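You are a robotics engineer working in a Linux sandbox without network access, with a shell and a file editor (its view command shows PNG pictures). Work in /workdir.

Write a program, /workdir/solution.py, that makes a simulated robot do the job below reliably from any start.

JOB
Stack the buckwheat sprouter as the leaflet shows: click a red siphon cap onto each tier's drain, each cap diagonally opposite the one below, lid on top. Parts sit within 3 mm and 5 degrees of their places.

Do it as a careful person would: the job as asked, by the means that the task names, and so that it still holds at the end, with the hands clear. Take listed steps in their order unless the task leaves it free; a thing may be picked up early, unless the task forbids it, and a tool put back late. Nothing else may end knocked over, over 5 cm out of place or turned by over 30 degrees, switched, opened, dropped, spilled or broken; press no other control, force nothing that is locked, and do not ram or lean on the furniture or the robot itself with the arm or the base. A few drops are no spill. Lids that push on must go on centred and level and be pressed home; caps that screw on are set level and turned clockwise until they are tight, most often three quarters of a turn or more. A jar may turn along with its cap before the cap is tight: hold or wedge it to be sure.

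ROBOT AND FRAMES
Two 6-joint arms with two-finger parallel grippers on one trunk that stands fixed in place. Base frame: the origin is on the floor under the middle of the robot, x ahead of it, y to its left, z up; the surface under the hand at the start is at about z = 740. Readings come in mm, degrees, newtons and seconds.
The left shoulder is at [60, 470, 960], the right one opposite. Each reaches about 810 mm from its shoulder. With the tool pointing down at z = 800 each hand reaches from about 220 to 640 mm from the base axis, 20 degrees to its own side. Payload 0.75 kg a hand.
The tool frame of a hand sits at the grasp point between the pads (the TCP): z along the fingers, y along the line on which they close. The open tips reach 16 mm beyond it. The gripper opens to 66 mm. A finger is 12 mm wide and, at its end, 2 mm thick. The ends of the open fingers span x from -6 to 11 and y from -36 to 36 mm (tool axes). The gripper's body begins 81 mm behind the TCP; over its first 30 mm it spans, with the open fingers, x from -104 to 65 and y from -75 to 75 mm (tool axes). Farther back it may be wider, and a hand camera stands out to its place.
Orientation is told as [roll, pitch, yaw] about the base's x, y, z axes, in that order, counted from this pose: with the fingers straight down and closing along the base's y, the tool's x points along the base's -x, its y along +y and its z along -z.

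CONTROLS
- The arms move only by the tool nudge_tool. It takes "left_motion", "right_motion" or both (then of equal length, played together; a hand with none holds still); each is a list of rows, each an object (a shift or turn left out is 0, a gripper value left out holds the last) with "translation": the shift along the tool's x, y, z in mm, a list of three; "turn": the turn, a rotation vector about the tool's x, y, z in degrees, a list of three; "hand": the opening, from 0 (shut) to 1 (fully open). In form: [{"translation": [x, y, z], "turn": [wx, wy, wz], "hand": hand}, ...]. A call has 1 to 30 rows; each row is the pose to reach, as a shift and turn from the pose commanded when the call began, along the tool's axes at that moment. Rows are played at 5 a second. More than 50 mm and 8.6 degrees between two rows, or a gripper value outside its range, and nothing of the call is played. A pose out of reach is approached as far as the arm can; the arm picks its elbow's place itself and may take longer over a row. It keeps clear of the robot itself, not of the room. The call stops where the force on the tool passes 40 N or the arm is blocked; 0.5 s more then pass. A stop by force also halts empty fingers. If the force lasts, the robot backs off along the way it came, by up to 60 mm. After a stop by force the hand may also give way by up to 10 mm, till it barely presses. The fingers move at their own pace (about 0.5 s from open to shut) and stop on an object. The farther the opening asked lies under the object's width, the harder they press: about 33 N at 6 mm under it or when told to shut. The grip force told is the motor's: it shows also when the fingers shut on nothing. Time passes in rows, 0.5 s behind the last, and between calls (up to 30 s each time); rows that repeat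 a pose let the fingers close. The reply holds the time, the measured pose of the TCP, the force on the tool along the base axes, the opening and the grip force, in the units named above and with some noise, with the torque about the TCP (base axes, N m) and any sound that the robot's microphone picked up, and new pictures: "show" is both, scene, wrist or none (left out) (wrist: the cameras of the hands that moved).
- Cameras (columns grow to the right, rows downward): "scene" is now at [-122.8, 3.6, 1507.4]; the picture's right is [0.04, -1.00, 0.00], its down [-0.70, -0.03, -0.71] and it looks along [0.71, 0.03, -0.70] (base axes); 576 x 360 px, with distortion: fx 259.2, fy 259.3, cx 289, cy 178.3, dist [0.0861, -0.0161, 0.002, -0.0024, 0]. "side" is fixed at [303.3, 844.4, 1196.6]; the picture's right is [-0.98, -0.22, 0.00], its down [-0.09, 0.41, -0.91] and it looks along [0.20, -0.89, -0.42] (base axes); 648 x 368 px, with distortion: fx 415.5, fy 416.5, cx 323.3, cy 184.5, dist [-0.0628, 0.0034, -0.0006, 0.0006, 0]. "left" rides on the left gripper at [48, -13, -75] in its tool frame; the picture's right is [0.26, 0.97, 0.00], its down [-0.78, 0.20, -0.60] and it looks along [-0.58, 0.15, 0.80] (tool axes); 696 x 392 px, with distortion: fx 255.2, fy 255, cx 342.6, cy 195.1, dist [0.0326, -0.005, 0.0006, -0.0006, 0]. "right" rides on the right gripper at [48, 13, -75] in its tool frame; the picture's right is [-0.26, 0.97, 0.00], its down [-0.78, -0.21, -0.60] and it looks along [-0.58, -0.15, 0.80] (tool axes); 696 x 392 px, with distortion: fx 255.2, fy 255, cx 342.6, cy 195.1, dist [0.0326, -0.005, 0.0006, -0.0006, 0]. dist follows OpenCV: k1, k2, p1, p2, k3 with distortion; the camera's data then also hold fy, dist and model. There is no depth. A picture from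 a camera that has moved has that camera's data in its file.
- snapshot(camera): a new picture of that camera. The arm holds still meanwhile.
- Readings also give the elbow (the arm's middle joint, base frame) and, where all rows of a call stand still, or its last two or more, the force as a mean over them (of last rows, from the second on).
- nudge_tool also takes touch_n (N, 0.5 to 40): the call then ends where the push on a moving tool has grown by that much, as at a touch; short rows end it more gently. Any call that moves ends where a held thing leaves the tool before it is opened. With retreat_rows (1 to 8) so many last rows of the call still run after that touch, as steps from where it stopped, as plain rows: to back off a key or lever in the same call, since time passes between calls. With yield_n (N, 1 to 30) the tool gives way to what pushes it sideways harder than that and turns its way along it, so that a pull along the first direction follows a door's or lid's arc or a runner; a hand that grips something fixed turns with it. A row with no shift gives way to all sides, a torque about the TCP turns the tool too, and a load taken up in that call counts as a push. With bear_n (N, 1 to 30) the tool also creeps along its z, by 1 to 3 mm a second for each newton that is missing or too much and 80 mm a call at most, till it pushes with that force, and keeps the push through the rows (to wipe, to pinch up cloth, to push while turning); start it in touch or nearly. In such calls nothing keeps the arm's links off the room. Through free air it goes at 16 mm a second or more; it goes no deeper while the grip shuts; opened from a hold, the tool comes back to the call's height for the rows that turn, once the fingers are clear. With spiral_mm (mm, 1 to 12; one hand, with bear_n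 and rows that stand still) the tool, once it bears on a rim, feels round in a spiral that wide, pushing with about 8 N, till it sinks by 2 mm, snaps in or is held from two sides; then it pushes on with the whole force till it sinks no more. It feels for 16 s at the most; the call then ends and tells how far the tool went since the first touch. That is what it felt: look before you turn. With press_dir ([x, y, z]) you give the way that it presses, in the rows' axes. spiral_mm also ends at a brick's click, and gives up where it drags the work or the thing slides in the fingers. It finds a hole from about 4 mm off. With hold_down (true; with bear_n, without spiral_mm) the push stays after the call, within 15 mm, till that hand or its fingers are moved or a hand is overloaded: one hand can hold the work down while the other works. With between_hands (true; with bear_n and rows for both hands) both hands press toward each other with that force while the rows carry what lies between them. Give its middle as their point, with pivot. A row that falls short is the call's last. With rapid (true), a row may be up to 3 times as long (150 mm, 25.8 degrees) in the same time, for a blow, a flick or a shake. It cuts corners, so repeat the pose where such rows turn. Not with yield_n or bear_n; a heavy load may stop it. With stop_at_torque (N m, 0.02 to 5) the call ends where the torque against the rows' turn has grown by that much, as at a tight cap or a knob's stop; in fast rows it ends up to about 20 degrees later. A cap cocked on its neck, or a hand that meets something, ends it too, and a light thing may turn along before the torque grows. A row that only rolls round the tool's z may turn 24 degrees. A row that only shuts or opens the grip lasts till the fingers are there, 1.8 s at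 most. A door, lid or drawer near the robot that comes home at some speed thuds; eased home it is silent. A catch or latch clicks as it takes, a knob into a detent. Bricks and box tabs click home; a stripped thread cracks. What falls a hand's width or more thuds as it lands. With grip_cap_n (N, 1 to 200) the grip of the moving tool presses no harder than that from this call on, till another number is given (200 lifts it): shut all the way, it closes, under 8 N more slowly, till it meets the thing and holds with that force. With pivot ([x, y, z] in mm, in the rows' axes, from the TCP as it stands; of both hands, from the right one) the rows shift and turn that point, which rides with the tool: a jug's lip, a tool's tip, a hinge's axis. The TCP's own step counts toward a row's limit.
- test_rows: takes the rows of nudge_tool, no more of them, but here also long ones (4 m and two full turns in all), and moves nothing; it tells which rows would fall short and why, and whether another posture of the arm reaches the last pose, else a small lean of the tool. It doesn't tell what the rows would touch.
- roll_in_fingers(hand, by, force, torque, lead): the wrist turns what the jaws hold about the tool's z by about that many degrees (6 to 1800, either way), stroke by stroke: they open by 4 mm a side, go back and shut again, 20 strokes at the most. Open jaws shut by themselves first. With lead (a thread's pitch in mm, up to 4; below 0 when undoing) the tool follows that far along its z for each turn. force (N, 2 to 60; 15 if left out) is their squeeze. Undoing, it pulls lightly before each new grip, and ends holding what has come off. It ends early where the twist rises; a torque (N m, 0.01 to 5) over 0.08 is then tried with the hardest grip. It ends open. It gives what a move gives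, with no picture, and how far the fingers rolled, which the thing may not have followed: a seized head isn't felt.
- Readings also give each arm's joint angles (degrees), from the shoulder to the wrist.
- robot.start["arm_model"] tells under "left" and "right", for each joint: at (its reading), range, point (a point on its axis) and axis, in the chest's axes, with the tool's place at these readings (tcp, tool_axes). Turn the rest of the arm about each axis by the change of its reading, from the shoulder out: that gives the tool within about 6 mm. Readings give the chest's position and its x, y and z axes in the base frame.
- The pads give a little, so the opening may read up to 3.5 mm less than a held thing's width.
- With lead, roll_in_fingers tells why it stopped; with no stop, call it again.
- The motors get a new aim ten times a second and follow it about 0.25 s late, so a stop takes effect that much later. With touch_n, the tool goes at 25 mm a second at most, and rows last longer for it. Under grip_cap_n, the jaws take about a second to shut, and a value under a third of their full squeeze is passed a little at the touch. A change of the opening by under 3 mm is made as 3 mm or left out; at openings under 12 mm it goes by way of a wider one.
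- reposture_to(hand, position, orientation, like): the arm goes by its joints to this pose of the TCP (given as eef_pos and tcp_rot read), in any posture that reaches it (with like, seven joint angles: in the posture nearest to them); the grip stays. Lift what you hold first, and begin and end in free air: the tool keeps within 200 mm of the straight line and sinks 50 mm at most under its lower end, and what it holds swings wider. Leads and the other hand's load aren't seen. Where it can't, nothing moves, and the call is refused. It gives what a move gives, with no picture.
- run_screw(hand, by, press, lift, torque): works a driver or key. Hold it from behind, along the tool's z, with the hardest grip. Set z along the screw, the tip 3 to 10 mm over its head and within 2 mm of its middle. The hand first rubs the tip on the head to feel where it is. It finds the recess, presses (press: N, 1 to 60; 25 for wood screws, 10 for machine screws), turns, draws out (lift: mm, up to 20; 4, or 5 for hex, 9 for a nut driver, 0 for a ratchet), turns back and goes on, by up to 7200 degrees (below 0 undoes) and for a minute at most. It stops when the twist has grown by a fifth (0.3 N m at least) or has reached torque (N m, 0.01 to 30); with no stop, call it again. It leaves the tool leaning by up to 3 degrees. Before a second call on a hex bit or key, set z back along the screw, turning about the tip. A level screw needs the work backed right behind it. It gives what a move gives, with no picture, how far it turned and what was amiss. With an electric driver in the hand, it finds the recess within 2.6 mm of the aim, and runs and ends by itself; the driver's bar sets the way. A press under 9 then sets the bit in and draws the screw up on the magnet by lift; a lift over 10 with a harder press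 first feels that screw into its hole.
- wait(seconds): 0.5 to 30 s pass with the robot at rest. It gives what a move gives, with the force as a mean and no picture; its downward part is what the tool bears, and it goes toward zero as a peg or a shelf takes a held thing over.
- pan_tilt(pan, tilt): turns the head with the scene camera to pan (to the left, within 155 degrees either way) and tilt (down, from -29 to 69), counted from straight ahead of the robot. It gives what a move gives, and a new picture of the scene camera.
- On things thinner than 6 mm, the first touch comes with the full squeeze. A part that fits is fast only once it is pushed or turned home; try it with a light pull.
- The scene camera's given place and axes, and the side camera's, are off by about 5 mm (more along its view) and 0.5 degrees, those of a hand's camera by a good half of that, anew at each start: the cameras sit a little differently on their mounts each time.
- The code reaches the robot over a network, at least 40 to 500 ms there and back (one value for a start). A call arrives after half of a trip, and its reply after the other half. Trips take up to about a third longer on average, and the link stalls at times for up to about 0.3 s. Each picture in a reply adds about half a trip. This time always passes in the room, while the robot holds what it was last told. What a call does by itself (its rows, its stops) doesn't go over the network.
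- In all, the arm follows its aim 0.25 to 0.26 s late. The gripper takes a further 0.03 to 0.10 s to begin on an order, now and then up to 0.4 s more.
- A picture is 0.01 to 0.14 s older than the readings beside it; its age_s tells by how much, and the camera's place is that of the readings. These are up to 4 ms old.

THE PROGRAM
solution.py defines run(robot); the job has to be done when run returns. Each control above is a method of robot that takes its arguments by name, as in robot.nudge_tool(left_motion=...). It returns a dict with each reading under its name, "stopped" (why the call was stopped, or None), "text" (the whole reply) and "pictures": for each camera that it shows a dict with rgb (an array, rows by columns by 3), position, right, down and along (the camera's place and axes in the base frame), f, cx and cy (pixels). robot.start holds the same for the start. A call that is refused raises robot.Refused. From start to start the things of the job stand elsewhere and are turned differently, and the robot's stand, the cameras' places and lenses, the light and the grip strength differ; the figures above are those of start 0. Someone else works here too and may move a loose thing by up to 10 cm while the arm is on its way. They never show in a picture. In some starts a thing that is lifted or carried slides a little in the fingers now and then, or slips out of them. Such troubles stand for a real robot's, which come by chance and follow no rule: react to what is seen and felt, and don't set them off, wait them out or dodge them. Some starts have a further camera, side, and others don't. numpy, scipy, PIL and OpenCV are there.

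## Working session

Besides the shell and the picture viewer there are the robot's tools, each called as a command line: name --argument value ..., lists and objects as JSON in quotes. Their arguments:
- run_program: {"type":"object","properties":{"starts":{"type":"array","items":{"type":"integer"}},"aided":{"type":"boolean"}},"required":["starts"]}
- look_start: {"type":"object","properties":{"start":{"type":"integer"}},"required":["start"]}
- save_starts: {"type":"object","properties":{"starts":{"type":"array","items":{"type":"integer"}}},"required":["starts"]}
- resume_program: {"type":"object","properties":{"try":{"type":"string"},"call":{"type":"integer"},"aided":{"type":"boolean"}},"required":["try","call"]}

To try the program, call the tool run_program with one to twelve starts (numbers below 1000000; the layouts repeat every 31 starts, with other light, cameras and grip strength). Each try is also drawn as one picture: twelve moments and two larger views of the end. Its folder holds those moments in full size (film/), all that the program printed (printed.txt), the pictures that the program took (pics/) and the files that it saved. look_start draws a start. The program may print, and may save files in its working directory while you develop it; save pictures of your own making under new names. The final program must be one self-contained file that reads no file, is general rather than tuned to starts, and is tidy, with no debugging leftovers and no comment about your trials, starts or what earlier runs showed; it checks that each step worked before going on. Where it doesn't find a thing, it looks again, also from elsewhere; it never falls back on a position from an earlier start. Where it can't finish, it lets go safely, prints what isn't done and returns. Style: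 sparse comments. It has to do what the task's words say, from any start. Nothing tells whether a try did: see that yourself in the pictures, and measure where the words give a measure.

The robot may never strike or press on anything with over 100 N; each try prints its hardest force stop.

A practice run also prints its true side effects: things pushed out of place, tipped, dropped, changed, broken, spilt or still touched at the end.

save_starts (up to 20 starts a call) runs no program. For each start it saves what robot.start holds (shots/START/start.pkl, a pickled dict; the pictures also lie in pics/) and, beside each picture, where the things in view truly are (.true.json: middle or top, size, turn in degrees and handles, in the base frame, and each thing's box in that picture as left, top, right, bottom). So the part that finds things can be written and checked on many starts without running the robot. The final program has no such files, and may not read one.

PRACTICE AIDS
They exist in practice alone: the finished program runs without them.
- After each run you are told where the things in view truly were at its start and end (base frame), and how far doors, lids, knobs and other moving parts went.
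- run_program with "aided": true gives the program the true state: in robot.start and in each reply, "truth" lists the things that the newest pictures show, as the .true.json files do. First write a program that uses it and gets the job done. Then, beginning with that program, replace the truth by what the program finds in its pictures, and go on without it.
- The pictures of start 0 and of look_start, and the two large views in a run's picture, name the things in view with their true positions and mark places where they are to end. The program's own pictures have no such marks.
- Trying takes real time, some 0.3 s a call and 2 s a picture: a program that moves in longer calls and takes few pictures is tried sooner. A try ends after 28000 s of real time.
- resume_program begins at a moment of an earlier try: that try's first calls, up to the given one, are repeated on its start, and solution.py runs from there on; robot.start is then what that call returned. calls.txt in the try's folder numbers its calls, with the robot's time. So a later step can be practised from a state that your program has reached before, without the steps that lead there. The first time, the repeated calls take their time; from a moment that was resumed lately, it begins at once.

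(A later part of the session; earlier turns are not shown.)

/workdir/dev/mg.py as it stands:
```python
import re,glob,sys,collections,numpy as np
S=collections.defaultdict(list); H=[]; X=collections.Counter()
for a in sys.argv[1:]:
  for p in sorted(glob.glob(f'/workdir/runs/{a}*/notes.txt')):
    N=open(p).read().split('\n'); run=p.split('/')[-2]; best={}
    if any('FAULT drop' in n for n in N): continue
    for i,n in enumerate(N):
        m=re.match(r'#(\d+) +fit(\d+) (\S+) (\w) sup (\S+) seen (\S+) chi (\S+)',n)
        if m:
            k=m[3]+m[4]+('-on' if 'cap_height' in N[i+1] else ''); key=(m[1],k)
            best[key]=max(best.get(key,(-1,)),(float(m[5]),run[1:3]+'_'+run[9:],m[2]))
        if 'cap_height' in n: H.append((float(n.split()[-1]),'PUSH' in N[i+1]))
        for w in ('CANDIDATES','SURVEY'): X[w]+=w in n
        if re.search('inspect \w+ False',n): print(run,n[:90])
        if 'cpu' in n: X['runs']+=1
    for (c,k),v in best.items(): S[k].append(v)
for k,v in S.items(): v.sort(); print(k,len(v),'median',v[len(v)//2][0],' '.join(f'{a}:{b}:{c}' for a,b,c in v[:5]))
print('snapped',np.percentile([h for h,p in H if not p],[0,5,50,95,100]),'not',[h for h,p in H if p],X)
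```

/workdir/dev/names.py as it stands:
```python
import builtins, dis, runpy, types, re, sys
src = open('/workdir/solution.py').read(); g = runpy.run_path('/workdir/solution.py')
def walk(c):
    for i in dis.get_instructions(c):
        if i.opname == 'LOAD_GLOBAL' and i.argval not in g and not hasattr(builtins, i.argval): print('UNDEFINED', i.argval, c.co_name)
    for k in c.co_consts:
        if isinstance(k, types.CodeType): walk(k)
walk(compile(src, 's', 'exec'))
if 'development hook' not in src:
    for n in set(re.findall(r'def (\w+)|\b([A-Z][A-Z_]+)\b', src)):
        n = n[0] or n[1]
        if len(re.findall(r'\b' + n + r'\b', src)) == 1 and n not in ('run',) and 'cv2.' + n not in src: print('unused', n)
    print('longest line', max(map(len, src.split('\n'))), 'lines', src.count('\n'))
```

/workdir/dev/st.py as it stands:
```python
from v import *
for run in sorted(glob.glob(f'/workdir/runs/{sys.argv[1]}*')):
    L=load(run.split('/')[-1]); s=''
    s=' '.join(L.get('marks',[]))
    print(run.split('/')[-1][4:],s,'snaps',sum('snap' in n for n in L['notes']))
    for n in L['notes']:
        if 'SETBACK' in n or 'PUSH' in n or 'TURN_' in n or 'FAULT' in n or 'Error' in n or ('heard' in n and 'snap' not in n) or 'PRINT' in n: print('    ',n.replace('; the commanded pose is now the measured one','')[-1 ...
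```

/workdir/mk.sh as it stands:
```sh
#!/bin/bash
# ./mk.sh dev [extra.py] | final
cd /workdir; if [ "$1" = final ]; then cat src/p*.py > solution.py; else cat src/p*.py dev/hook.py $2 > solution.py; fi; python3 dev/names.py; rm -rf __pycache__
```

run_program --starts '[39,8,18,19]' --aided true

```text
start 39: the program ran to its end; ended at 641 s after 287 calls; force stops 0; side effects: none; picture: runs/025_start39/film.png
truly, at the start (base frame, mm): sprouting tier middle [475.0, 236.0, 763.0], turned -4.0 degrees; sprouting tier middle [621.0, 251.0, 763.0], turned -94.0 degrees; sprouting tier middle [578.0, -301.0, 763.0], turned -176.0 degrees; sprouter lid middle [432.0, -303.0, 760.0], turned -86.0 degrees; sprouter drip basin middle [587.0, -27.0, 758.0], turned -27.0 degrees; siphon cap middle [454.0, 368.0, 753.0], turned -94.0 degrees; siphon cap middle [509.0, 364.0, 753.0], turned -94.0 degrees; siphon cap middle [441.0, -417.0, 753.0], turned -86.0 degrees; sprouter parts tray middle [548.0, 276.0, 745.0], turned -94.0 degrees
truly, at the end (base frame, mm): sprouting tier middle [304.0, -2.0, 789.0], turned -90.0 degrees; sprouting tier middle [304.0, -2.0, 853.0], turned -90.0 degrees; sprouting tier middle [304.0, -2.0, 821.0], turned 90.0 degrees; sprouter lid middle [305.0, -2.0, 882.0], turned 0.0 degrees; sprouter drip basin middle [304.0, -3.0, 758.0], turned -90.0 degrees; siphon cap middle [334.0, -32.0, 853.0], turned -69.0 degrees; siphon cap middle [274.0, 28.0, 821.0], turned -156.0 degrees; siphon cap middle [334.0, -32.0, 789.0], turned -26.0 degrees; brown gift box lid flap middle [315.0, -639.0, 741.0], turned to 0.0 degrees (shut 90.0, open 0.0); brown gift box left lid wing middle [215.0, -732.0, 741.0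], turned to 0.0 degrees (shut 90.0, open 0.0); brown gift box lid middle [315.0, -735.0, 741.0], turned to 0.0 degrees (shut 90.0, open 0.0); brown gift box right lid wing middle [415.0, -732.0, 741.0], turned to 0.0 degrees (shut 90.0, open 0.0); sprouter fittings tray middle [505.0, -337.0, 745.0], turned -86.0 degrees; brown gift box back wall middle [315.0, -836.0, 741.0], turned to -0.0 degrees (shut 90.0, open 0.0); brown gift box left back ear middle [205.0, -836.0, 741.0], turned to 0.0 degrees (shut 90.0, open 0.0); granola bar middle [510.0, -770.0, 748.0], turned -87.0 degrees
truly, parts that move: brown gift box lid flap turns from 90 (shut) to 0 (open) degrees: 0 at the start, 0 to 0 on the way, 0 at the end; brown gift box lid turns from 90 (shut) to 0 (open) degrees: 0 at the start, 0 to 0 on the way, 0 at the end; brown gift box left lid wing turns from 90 (shut) to 0 (open) degrees: 0 at the start, 0 to 0 on the way, 0 at the end; brown gift box right lid wing turns from 90 (shut) to 0 (open) degrees: 0 at the start, 0 to 0 on the way, 0 at the end; brown gift box back wall turns from 90 (shut) to 0 (open) degrees: -0 at the start, -0 to -0 on the way, -0 at the end; brown gift box right back ear turns from 90 (shut) to 0 (open) degrees: 0 at the start, 0 to 0 on the way, 0 at the end; brown gift box left back ear turns from 90 (shut) to 0 (open) degrees: 0 at the start, 0 to 0 on the way, 0 at the end
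The sprouter is stacked.

start 8: the program ran to its end; ended at 673 s after 295 calls; force stops 0; side effects: none; picture: runs/025_start8/film.png
truly, at the start (base frame, mm): sprouting tier middle [475.0, 236.0, 763.0], turned -4.0 degrees; sprouting tier middle [621.0, 251.0, 763.0], turned -94.0 degrees; sprouting tier middle [578.0, -301.0, 763.0], turned -176.0 degrees; sprouter lid middle [432.0, -303.0, 760.0], turned -86.0 degrees; sprouter drip basin middle [587.0, -27.0, 758.0], turned -27.0 degrees; siphon cap middle [454.0, 368.0, 753.0], turned -94.0 degrees; siphon cap middle [509.0, 364.0, 753.0], turned -94.0 degrees; siphon cap middle [441.0, -417.0, 753.0], turned -86.0 degrees; sprouter parts tray middle [548.0, 276.0, 745.0], turned -94.0 degrees; sprouter fittings tray middle [505.0, -337.0, 745.0], turned -86.0 degrees
truly, at the end (base frame, mm): sprouting tier middle [299.0, -1.0, 789.0], turned -90.0 degrees; sprouting tier middle [300.0, -2.0, 853.0], turned -90.0 degrees; sprouting tier middle [300.0, -2.0, 821.0], turned 90.0 degrees; sprouter lid middle [300.0, -2.0, 882.0], turned 0.0 degrees; sprouter drip basin middle [300.0, -2.0, 758.0], turned -90.0 degrees; siphon cap middle [330.0, -33.0, 853.0], turned -95.0 degrees; siphon cap middle [270.0, 29.0, 821.0], turned -164.0 degrees; siphon cap middle [329.0, -32.0, 789.0], turned -27.0 degrees; brown gift box lid flap middle [315.0, -639.0, 741.0], turned to 0.0 degrees (shut 90.0, open 0.0); brown gift box left lid wing middle [215.0, -732.0, 741.0], turned to 0.0 degrees (shut 90.0, open 0.0); brown gift box lid middle [315.0, -735.0, 741.0], turned to 0.0 degrees (shut 90.0, open 0.0); brown gift box right lid wing middle [415.0, -732.0, 741.0], turned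 to 0.0 degrees (shut 90.0, open 0.0); sprouter fittings tray middle [505.0, -337.0, 745.0], turned -86.0 degrees; brown gift box back wall middle [315.0, -836.0, 741.0], turned to -0.0 degrees (shut 90.0, open 0.0); brown gift box left back ear middle [205.0, -836.0, 741.0], turned to 0.0 degrees (shut 90.0, open 0.0); granola bar middle [510.0, -770.0, 748.0], turned -87.0 degrees
truly, parts that move: brown gift box lid flap turns from 90 (shut) to 0 (open) degrees: 0 at the start, 0 to 0 on the way, 0 at the end; brown gift box lid turns from 90 (shut) to 0 (open) degrees: 0 at the start, 0 to 0 on the way, 0 at the end; brown gift box left lid wing turns from 90 (shut) to 0 (open) degrees: 0 at the start, 0 to 0 on the way, 0 at the end; brown gift box right lid wing turns from 90 (shut) to 0 (open) degrees: 0 at the start, 0 to 0 on the way, 0 at the end; brown gift box back wall turns from 90 (shut) to 0 (open) degrees: -0 at the start, -0 to -0 on the way, -0 at the end; brown gift box left back ear turns from 90 (shut) to 0 (open) degrees: 0 at the start, 0 to 0 on the way, 0 at the end; brown gift box right back ear turns from 90 (shut) to 0 (open) degrees: 0 at the start, 0 to 0 on the way, 0 at the end
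The sprouter is stacked.

start 18: the program ran to its end; ended at 644 s after 300 calls; force stops 0; side effects: none; picture: runs/025_start18/film.png
truly, at the start (base frame, mm): sprouting tier middle [485.0, 290.0, 763.0], turned 0.0 degrees; sprouting tier middle [630.0, 315.0, 763.0], turned -90.0 degrees; sprouting tier middle [602.0, -210.0, 763.0], turned 172.0 degrees; sprouter lid middle [460.0, -179.0, 760.0], turned -98.0 degrees; sprouter drip basin middle [594.0, 83.0, 758.0], turned -10.0 degrees; siphon cap middle [455.0, 420.0, 753.0], turned -90.0 degrees; siphon cap middle [510.0, 420.0, 753.0], turned -90.0 degrees; siphon cap middle [444.0, -293.0, 753.0], turned -98.0 degrees; sprouter parts tray middle [555.0, 335.0, 745.0], turned -90.0 degrees; sprouter fittings tray middle [524.0, -229.0, 745.0], turned -98.0 degrees
truly, at the end (base frame, mm): sprouting tier middle [309.0, -7.0, 821.0], turned 0.0 degrees; sprouting tier middle [308.0, -6.0, 853.0], turned -180.0 degrees; sprouting tier middle [308.0, -7.0, 789.0], turned -180.0 degrees; sprouter lid middle [308.0, -5.0, 882.0], turned 0.0 degrees; sprouter drip basin middle [307.0, -6.0, 758.0], turned -90.0 degrees; siphon cap middle [278.0, -36.0, 853.0], turned -150.0 degrees; siphon cap middle [338.0, 23.0, 821.0], turned -150.0 degrees; siphon cap middle [278.0, -37.0, 789.0], turned -68.0 degrees; brown gift box lid flap middle [315.0, -589.0, 741.0], turned to 0.0 degrees (shut 90.0, open 0.0); brown gift box left lid wing middle [215.0, -682.0, 741.0], turned to 0.0 degrees (shut 90.0, open 0.0); brown gift box lid middle [315.0, -685.0, 741.0], turned to 0.0 degrees (shut 90.0, open 0.0); brown gift box right lid wing middle [416.0, -682.0, 741.0], turned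 to 0.0 degrees (shut 90.0, open 0.0); brown gift box back wall middle [315.0, -786.0, 741.0], turned to -0.0 degrees (shut 90.0, open 0.0); brown gift box left back ear middle [205.0, -786.0, 741.0], turned to 0.0 degrees (shut 90.0, open 0.0); granola bar middle [510.0, -720.0, 748.0], turned -87.0 degrees; brown gift box right back ear middle [426.0, -786.0, 741.0], turned to 0.0 degrees (shut 90.0, open 0.0)
truly, parts that move: brown gift box lid flap turns from 90 (shut) to 0 (open) degrees: 0 at the start, 0 to 0 on the way, 0 at the end; brown gift box lid turns from 90 (shut) to 0 (open) degrees: 0 at the start, 0 to 0 on the way, 0 at the end; brown gift box left lid wing turns from 90 (shut) to 0 (open) degrees: 0 at the start, 0 to 0 on the way, 0 at the end; brown gift box right lid wing turns from 90 (shut) to 0 (open) degrees: 0 at the start, 0 to 0 on the way, 0 at the end; brown gift box right back ear turns from 90 (shut) to 0 (open) degrees: 0 at the start, 0 to 0 on the way, 0 at the end; brown gift box back wall turns from 90 (shut) to 0 (open) degrees: -0 at the start, -0 to -0 on the way, -0 at the end; brown gift box left back ear turns from 90 (shut) to 0 (open) degrees: 0 at the start, 0 to 0 on the way, 0 at the end
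The sprouter is stacked.

start 19: the program ran to its end; ended at 576 s after 279 calls; force stops 0; side effects: none; picture: runs/025_start19/film.png
truly, at the start (base frame, mm): sprouting tier middle [485.0, 340.0, 763.0], turned 0.0 degrees; sprouting tier middle [630.0, 365.0, 763.0], turned -90.0 degrees; sprouting tier middle [598.0, -260.0, 763.0], turned 166.0 degrees; sprouter lid middle [460.0, -216.0, 760.0], turned -104.0 degrees; sprouter drip basin middle [591.0, 63.0, 758.0], turned 136.0 degrees; siphon cap middle [455.0, 470.0, 753.0], turned -90.0 degrees; siphon cap middle [510.0, 470.0, 753.0], turned -90.0 degrees; siphon cap middle [432.0, -328.0, 753.0], turned -104.0 degrees; sprouter parts tray middle [555.0, 385.0, 745.0], turned -90.0 degrees; sprouter fittings tray middle [518.0, -272.0, 745.0], turned -104.0 degrees
truly, at the end (base frame, mm): sprouting tier middle [298.0, 1.0, 821.0], turned -1.0 degrees; sprouting tier middle [299.0, 1.0, 853.0], turned 179.0 degrees; sprouting tier middle [297.0, 1.0, 789.0], turned 178.0 degrees; sprouter lid middle [298.0, 1.0, 882.0], turned -91.0 degrees; sprouter drip basin middle [297.0, 0.0, 758.0], turned 179.0 degrees; siphon cap middle [267.0, -29.0, 789.0], turned -150.0 degrees; siphon cap middle [329.0, 30.0, 821.0], turned -150.0 degrees; siphon cap middle [268.0, -29.0, 853.0], turned -75.0 degrees; brown gift box lid flap middle [315.0, -539.0, 741.0], turned to 0.0 degrees (shut 90.0, open 0.0); brown gift box lid middle [315.0, -635.0, 741.0], turned to 0.0 degrees (shut 90.0, open 0.0); brown gift box left lid wing middle [215.0, -632.0, 741.0], turned to 0.0 degrees (shut 90.0, open 0.0); brown gift box right lid wing middle [415.0, -632.0, 741.0], turned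 to 0.0 degrees (shut 90.0, open 0.0); brown gift box back wall middle [315.0, -736.0, 741.0], turned to -0.0 degrees (shut 90.0, open 0.0); brown gift box left back ear middle [205.0, -736.0, 741.0], turned to 0.0 degrees (shut 90.0, open 0.0); brown gift box right back ear middle [425.0, -736.0, 741.0], turned to 0.0 degrees (shut 90.0, open 0.0); granola bar middle [510.0, -670.0, 748.0], turned -87.0 degrees
truly, parts that move: brown gift box lid flap turns from 90 (shut) to 0 (open) degrees: 0 at the start, 0 to 0 on the way, 0 at the end; brown gift box lid turns from 90 (shut) to 0 (open) degrees: 0 at the start, 0 to 0 on the way, 0 at the end; brown gift box left lid wing turns from 90 (shut) to 0 (open) degrees: 0 at the start, 0 to 0 on the way, 0 at the end; brown gift box right lid wing turns from 90 (shut) to 0 (open) degrees: 0 at the start, 0 to 0 on the way, 0 at the end; brown gift box back wall turns from 90 (shut) to 0 (open) degrees: -0 at the start, -0 to -0 on the way, -0 at the end; brown gift box left back ear turns from 90 (shut) to 0 (open) degrees: 0 at the start, 0 to 0 on the way, 0 at the end; brown gift box right back ear turns from 90 (shut) to 0 (open) degrees: 0 at the start, 0 to 0 on the way, 0 at the end
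The sprouter is stacked.
```

```bash
cd /workdir; cd dev; python3 st.py 025; python3 mg.py 025; cd ..; ./mk.sh final
```

```text
start18 t3 =3 c5 c-1 =0 =-1 t1 =0 c3 c1 =-0 t2 =1 c4 c2 =-0 l-2 =-1 s(-1.3,-1.7) s(0.3,0.4) snaps 3
     #126 PUSH_CAP
start19 t3 =2 c3 c-1 =-0 t2 =1 c4 c2 =0 t2 =3 c5 c1 =-0 l1 =0 s(-1.7,-0.3) s(-0.1,0.0) snaps 3
     #180 SETBACK the left arm was stopped: stopped in row 5 (left hand): the held thing left the tool
start39 t5 =1! =1! =3! t2 =2 c4 c0 =-0 t0 =-1 c6 c2 =0 t1 =-0 c7 c2 =0 l-0 =-0 s(0.6,0.8) snaps 3
     #88 SETBACK the tier does not sit down in the stack
start8 t-1 =-2 c10 c6 c0 =-0 t0 =-1 c3 c1 =1 =-0 t2 =2 c1 c-1 =-0 l0 =0 s(0.5,1.8) s(-0.5,0.0) snaps 3
     #181 PUSH_CAP
tiere 14 median 0.62 0.52:25_8:0 0.55:25_39:0 0.55:25_39:22 0.58:25_18:6 0.58:25_39:6
tiers 102 median 0.82 0.55:25_19:134 0.64:25_39:4 0.65:25_8:64 0.66:25_39:148 0.67:25_39:86
lide 37 median 0.75 0.67:25_19:164 0.67:25_8:171 0.68:25_19:20 0.68:25_8:164 0.69:25_39:20
basine 21 median 0.43 0.35:25_18:32 0.35:25_19:33 0.38:25_18:30 0.38:25_19:28 0.39:25_8:28
tier*s 52 median 0.78 0.69:25_39:97 0.7:25_19:44 0.7:25_19:50 0.71:25_19:48 0.71:25_39:101
cape 24 median 0.72 0.59:25_39:140 0.63:25_8:129 0.64:25_18:123 0.65:25_8:93 0.66:25_18:125
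cap*e 38 median 0.79 0.65:25_39:117 0.68:25_18:64 0.68:25_19:136 0.68:25_8:135 0.71:25_19:132
cape-on 14 median 0.71 0.55:25_8:145 0.6:25_39:156 0.63:25_18:106 0.65:25_8:109 0.66:25_19:103
lid*e 16 median 0.68 0.6:25_39:163 0.6:25_39:167 0.6:25_39:169 0.64:25_19:153 0.64:25_19:155
snapped [-0.7   -0.48  -0.1    0.335  0.5  ] not [0.5, 0.9] Counter({'SURVEY': 4, 'runs': 4, 'CANDIDATES': 3})
longest line 122 lines 1511/workdir/dev/mg.py:14: SyntaxWarning: invalid escape sequence '\w'
  if re.search('inspect \w+ False',n): print(run,n[:90])
```

View /workdir/runs/025_start39/film.png

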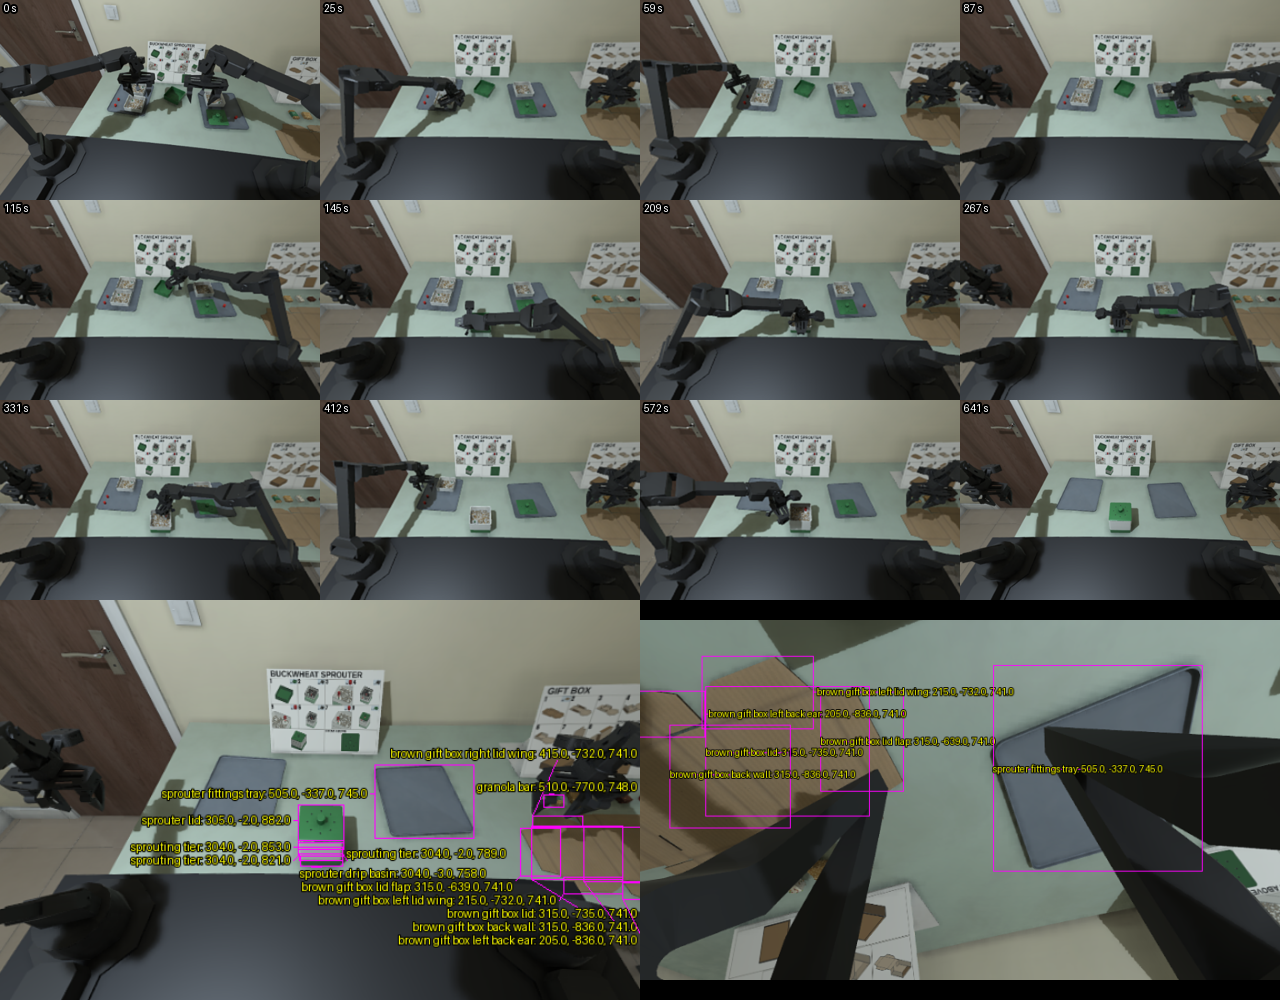

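```bash
cd /workdir; sed -n '/FETCH_BASIN/,/FIT_CAP/p' runs/025_start39/notes.txt | cut -c1-170; cd dev; python3 al.py 025_start39
```

```text
#39 FETCH_BASIN
#41   fit28 basin e sup 0.45 seen 0.97 chi 1.5 [-2.9  9.1 -3.7 -0.3  0.3  1.4]
#41 inspect basin True [588.8 -25.  756.8] lean 0 ax 147 true [587.0, -27.0, 758.0] y-27.0 t0
#41 easiest right basin [588.8 -25.  756.8] from [  44.  649. -189.    8.  -23.   18.] to [  67.  573. -187.  -22.   -9.  -67.]
#43   fit30 basin e sup 0.49 seen 0.99 chi 1.1 [-0.6  0.7  0.6  0.   0.3  0.1]
#45   fit32 basin e sup 0.33 seen 0.78 chi 1.0 [ 0.1  0.  -0.4 -0.1 -0.2  0.2]
#45 CANDIDATES
#45   fit34 basin e sup 0.35 seen 0.80 chi 0.0 [ 0. -0. -0. -0. -0. -0.]
#45   fit35 basin e sup 0.40 seen 0.63 chi 0.2 [-2.2  0.1  0.6  0.   0.2  0.1]
#54 lower [-0.5 -0.3 -1.3] F [-1.6 -7.4 -1.6]
#54 RELEASE
#58   fit36 basin e sup 0.48 seen 1.00 chi 0.9 [ 1.8  2.9 -0.3  0.3 -0.5 -0.2]
#58 STACK
#58 seated False [-251.4  325.8  -26.3   -0.1    0.    -4. ] true [621.0, 251.0, 763.0] y-94.0 t0
#58 seated False [195.  262.4 -28.2  -0.5  -1.2  -4.2] true [490.0, 262.0, 763.0] y-4.0 t0
#58 seated False [-272.5  300.7  -24.5   -0.    -0.1    4.4] true [578.0, -301.0, 763.0] y-176.0 t0
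#58 easiest left tier [502.4 263.  760.5] from [ -31.  514. -183.    0.   -1.   26.] to [ -68.  507. -156.    0.   -0.  -22.]
#63   fit38 tier s sup 0.86 seen 1.00 chi 2.1 [ 0.6  0.6  1.7  0.3  0.6 -0.5]
#65   fit40 tier s sup 0.70 seen 1.00 chi 2.5 [ 1.4 -0.6 -1.3 -0.3  0.4 -0. ]
#71   fit42 tier* s sup 0.85 seen 1.00 chi 1.2 [ 0.4  0.1 -1.1 -0.9  0.1 -0.1]
#73   fit44 tier* s sup 0.81 seen 1.00 chi 1.0 [ 0.3 -0.3 -0.2  0.1  0.3 -0. ]
#73   fit46 basin e sup 0.61 seen 0.86 chi 3.3 [10.5 -4.6 -1.3 -0.2 -0.6  0.5]
#75   fit48 tier* s sup 0.81 seen 1.00 chi 0.7 [ 0.   0.  -0.1 -0.3  0.  -0. ]
#81 lower [0.3 0.2 6.2] F [ 0.3 -1.6  4.3]
#82   fit50 tier* s sup 0.81 seen 1.00 chi 2.0 [-0.1  0.   0.2 -0.1  0.9  0.3]
#82 seated True [-0.3  0.3  4.5  0.2  0.4  0.3] true [299.0, -3.0, 796.0] y-89.0 t1
#82 RELEASE
#86   fit52 tier s sup 0.87 seen 1.00 chi 2.4 [-0.2  1.4 -4.9 -4.1 -0.2  0. ]
#86 seated False [ 0.   1.5  0.8 -3.6  0.1  0.3] true [301.0, -3.0, 792.0] y-89.0 t3
#88   fit54 tier s sup 0.74 seen 1.00 chi 2.6 [ 0.1  0.5  0.8 -0.1  0.8 -0.1]
#88 seated False [ 0.4  1.7  1.1 -3.7  0.3  0.4] true [301.0, -3.0, 792.0] y-89.0 t3
#88 SETBACK the tier does not sit down in the stack
#92 STACK
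#95   fit56 tier e sup 0.63 seen 1.00 chi 3.0 [-0.3 -4.3  1.9  0.4 -0.1 -0.1]
#95 inspect tier True [308.   -1.8 791.4] lean 3 ax -4 true [301.0, -3.0, 792.0] y-89.0 t3
#95 seated False [ 0.1 -2.   2.8 -3.5  0.2  0.2] true [301.0, -3.0, 792.0] y-89.0 t3
#95 easiest right tier [308.   -1.8 791.4] from [  68.  509. -149.    3.    1.   22.] to [  68.  510. -156.   -0.   -0.   22.]
#97   fit58 tier s sup 0.84 seen 1.00 chi 2.0 [-0.  -1.3 -0.6 -0.6  0.4  0.2]
#99   fit60 tier s sup 0.79 seen 1.00 chi 1.1 [ 0.3 -0.5  0.   0.2 -0.1 -0.1]
#104   fit62 tier* s sup 0.74 seen 1.00 chi 1.6 [-0.  -0.3 -1.  -1.1 -0.4 -0.1]
#106   fit64 tier* s sup 0.75 seen 1.00 chi 1.0 [ 0.1 -0.1 -0.1 -0.4  0.1  0. ]
#106   fit66 basin e sup 0.43 seen 0.95 chi 1.3 [ 0.3 -0.7 -1.7 -0.3 -0.1 -0.2]
#108   fit68 tier* s sup 0.72 seen 1.00 chi 0.5 [-0.1 -0.1 -0.1 -0.  -0.  -0.1]
#111 lower [0.8 0.8 4.5] F [-2.5 -7.1 -2. ]
#112   fit70 tier* s sup 0.71 seen 1.00 chi 0.7 [ 0.  -0.1 -0.1 -0.2 -0.1 -0. ]
#112 seated True [-0.9  0.8  2.5 -0.1  0.2 -0.1] true [305.0, -3.0, 790.0] y-90.0 t0
#112 RELEASE
#116   fit72 tier s sup 0.89 seen 1.00 chi 0.5 [-0.6  1.  -0.8 -0.   0.3  0.2]
#116 seated True [-1.5  1.7  1.8 -0.1  0.4  0. ] true [305.0, -2.0, 789.0] y-90.0 t0
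#116 FIT_CAP
1 R b587,-27 
49 R b586,-26 
50 R b586,-30 
52 R b302,-6 
53 R b304,-4 
54 R b304,-3 
74 L b304,-3 (-3,-2)
76 L b304,-3 (-5,-1)
77 L b304,-3 (-5,0)
78 L b304,-3 (-5,1)
79 L b304,-3 (-4,0)
80 L b304,-3 (-5,0)
83 L b304,-3 (-3,0)
102 R b304,-3 (-4,0)
103 R b304,-3 (-4,-1)
104 R b304,-3 (-4,0)
105 R b304,-3 
107 R b304,-3 (-2,-1)
109 R b304,-3 (-1,0)
110 R b304,-3 (0,0)
111 R b304,-3 (1,0)
113 R b304,-3 (1,1)
137 R b304,-3 (1,0)
138 R b304,-3 (0,0)
140 R b304,-3 (1,0)
142 R b305,-3 (0,0)
157 R b305,-3 (0,0) (-1,1)
159 R b305,-3 (0,0) (0,-1)
160 R b305,-3 (0,0) (0,1)
161 R b305,-3 (0,0) (-1,-2)
162 R b305,-3 (0,0) (-2,0)
163 R b305,-3 (0,0) (-1,0)
164 R b305,-3 (0,0) (0,1)
193 L b304,-3 (0,1) (0,2)
194 L b304,-3 (0,1) (1,0)
195 L b304,-3 (0,1) (1,1)
214 L b304,-3 (0,1) (1,1) (-1,1)
216 L b304,-3 (0,1) (1,1) (0,2)
217 L b304,-3 (0,1) (1,1) (0,1)
218 L b304,-3 (0,1) (1,1) (1,-1)
219 L b304,-3 (0,1) (1,1) (0,1)
246 L b304,-3 (0,1) (0,1) (0,2)
247 L b304,-3 (0,1) (0,1) (1,1)
248 L b304,-3 (0,1) (0,1) (0,2)
272 R b304,-3 (0,1) (0,1) (0,2) (-1,0)
274 R b304,-3 (0,1) (0,1) (0,2) (1,0)
275 R b304,-3 (0,1) (0,1) (0,2) (1,1)
276 R b304,-3 (0,1) (0,1) (0,1) (0,1)
278 R b304,-3 (0,1) (0,1) (0,1) (1,1)
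['#54 RELEASE', '#58 STACK', '#82 RELEASE', '#92 STACK', '#112 RELEASE', '#116 FIT_CAP', '#141 RELEASE', '#145 STACK', '#165 RELEASE', '#169 FIT_CAP', '#198 RELEASE', '#202 STACK', '#221 RELEASE', '#225 FIT_CAP', '#250 RELEASE', '#254 STACK', '#277 RELEASE']
```

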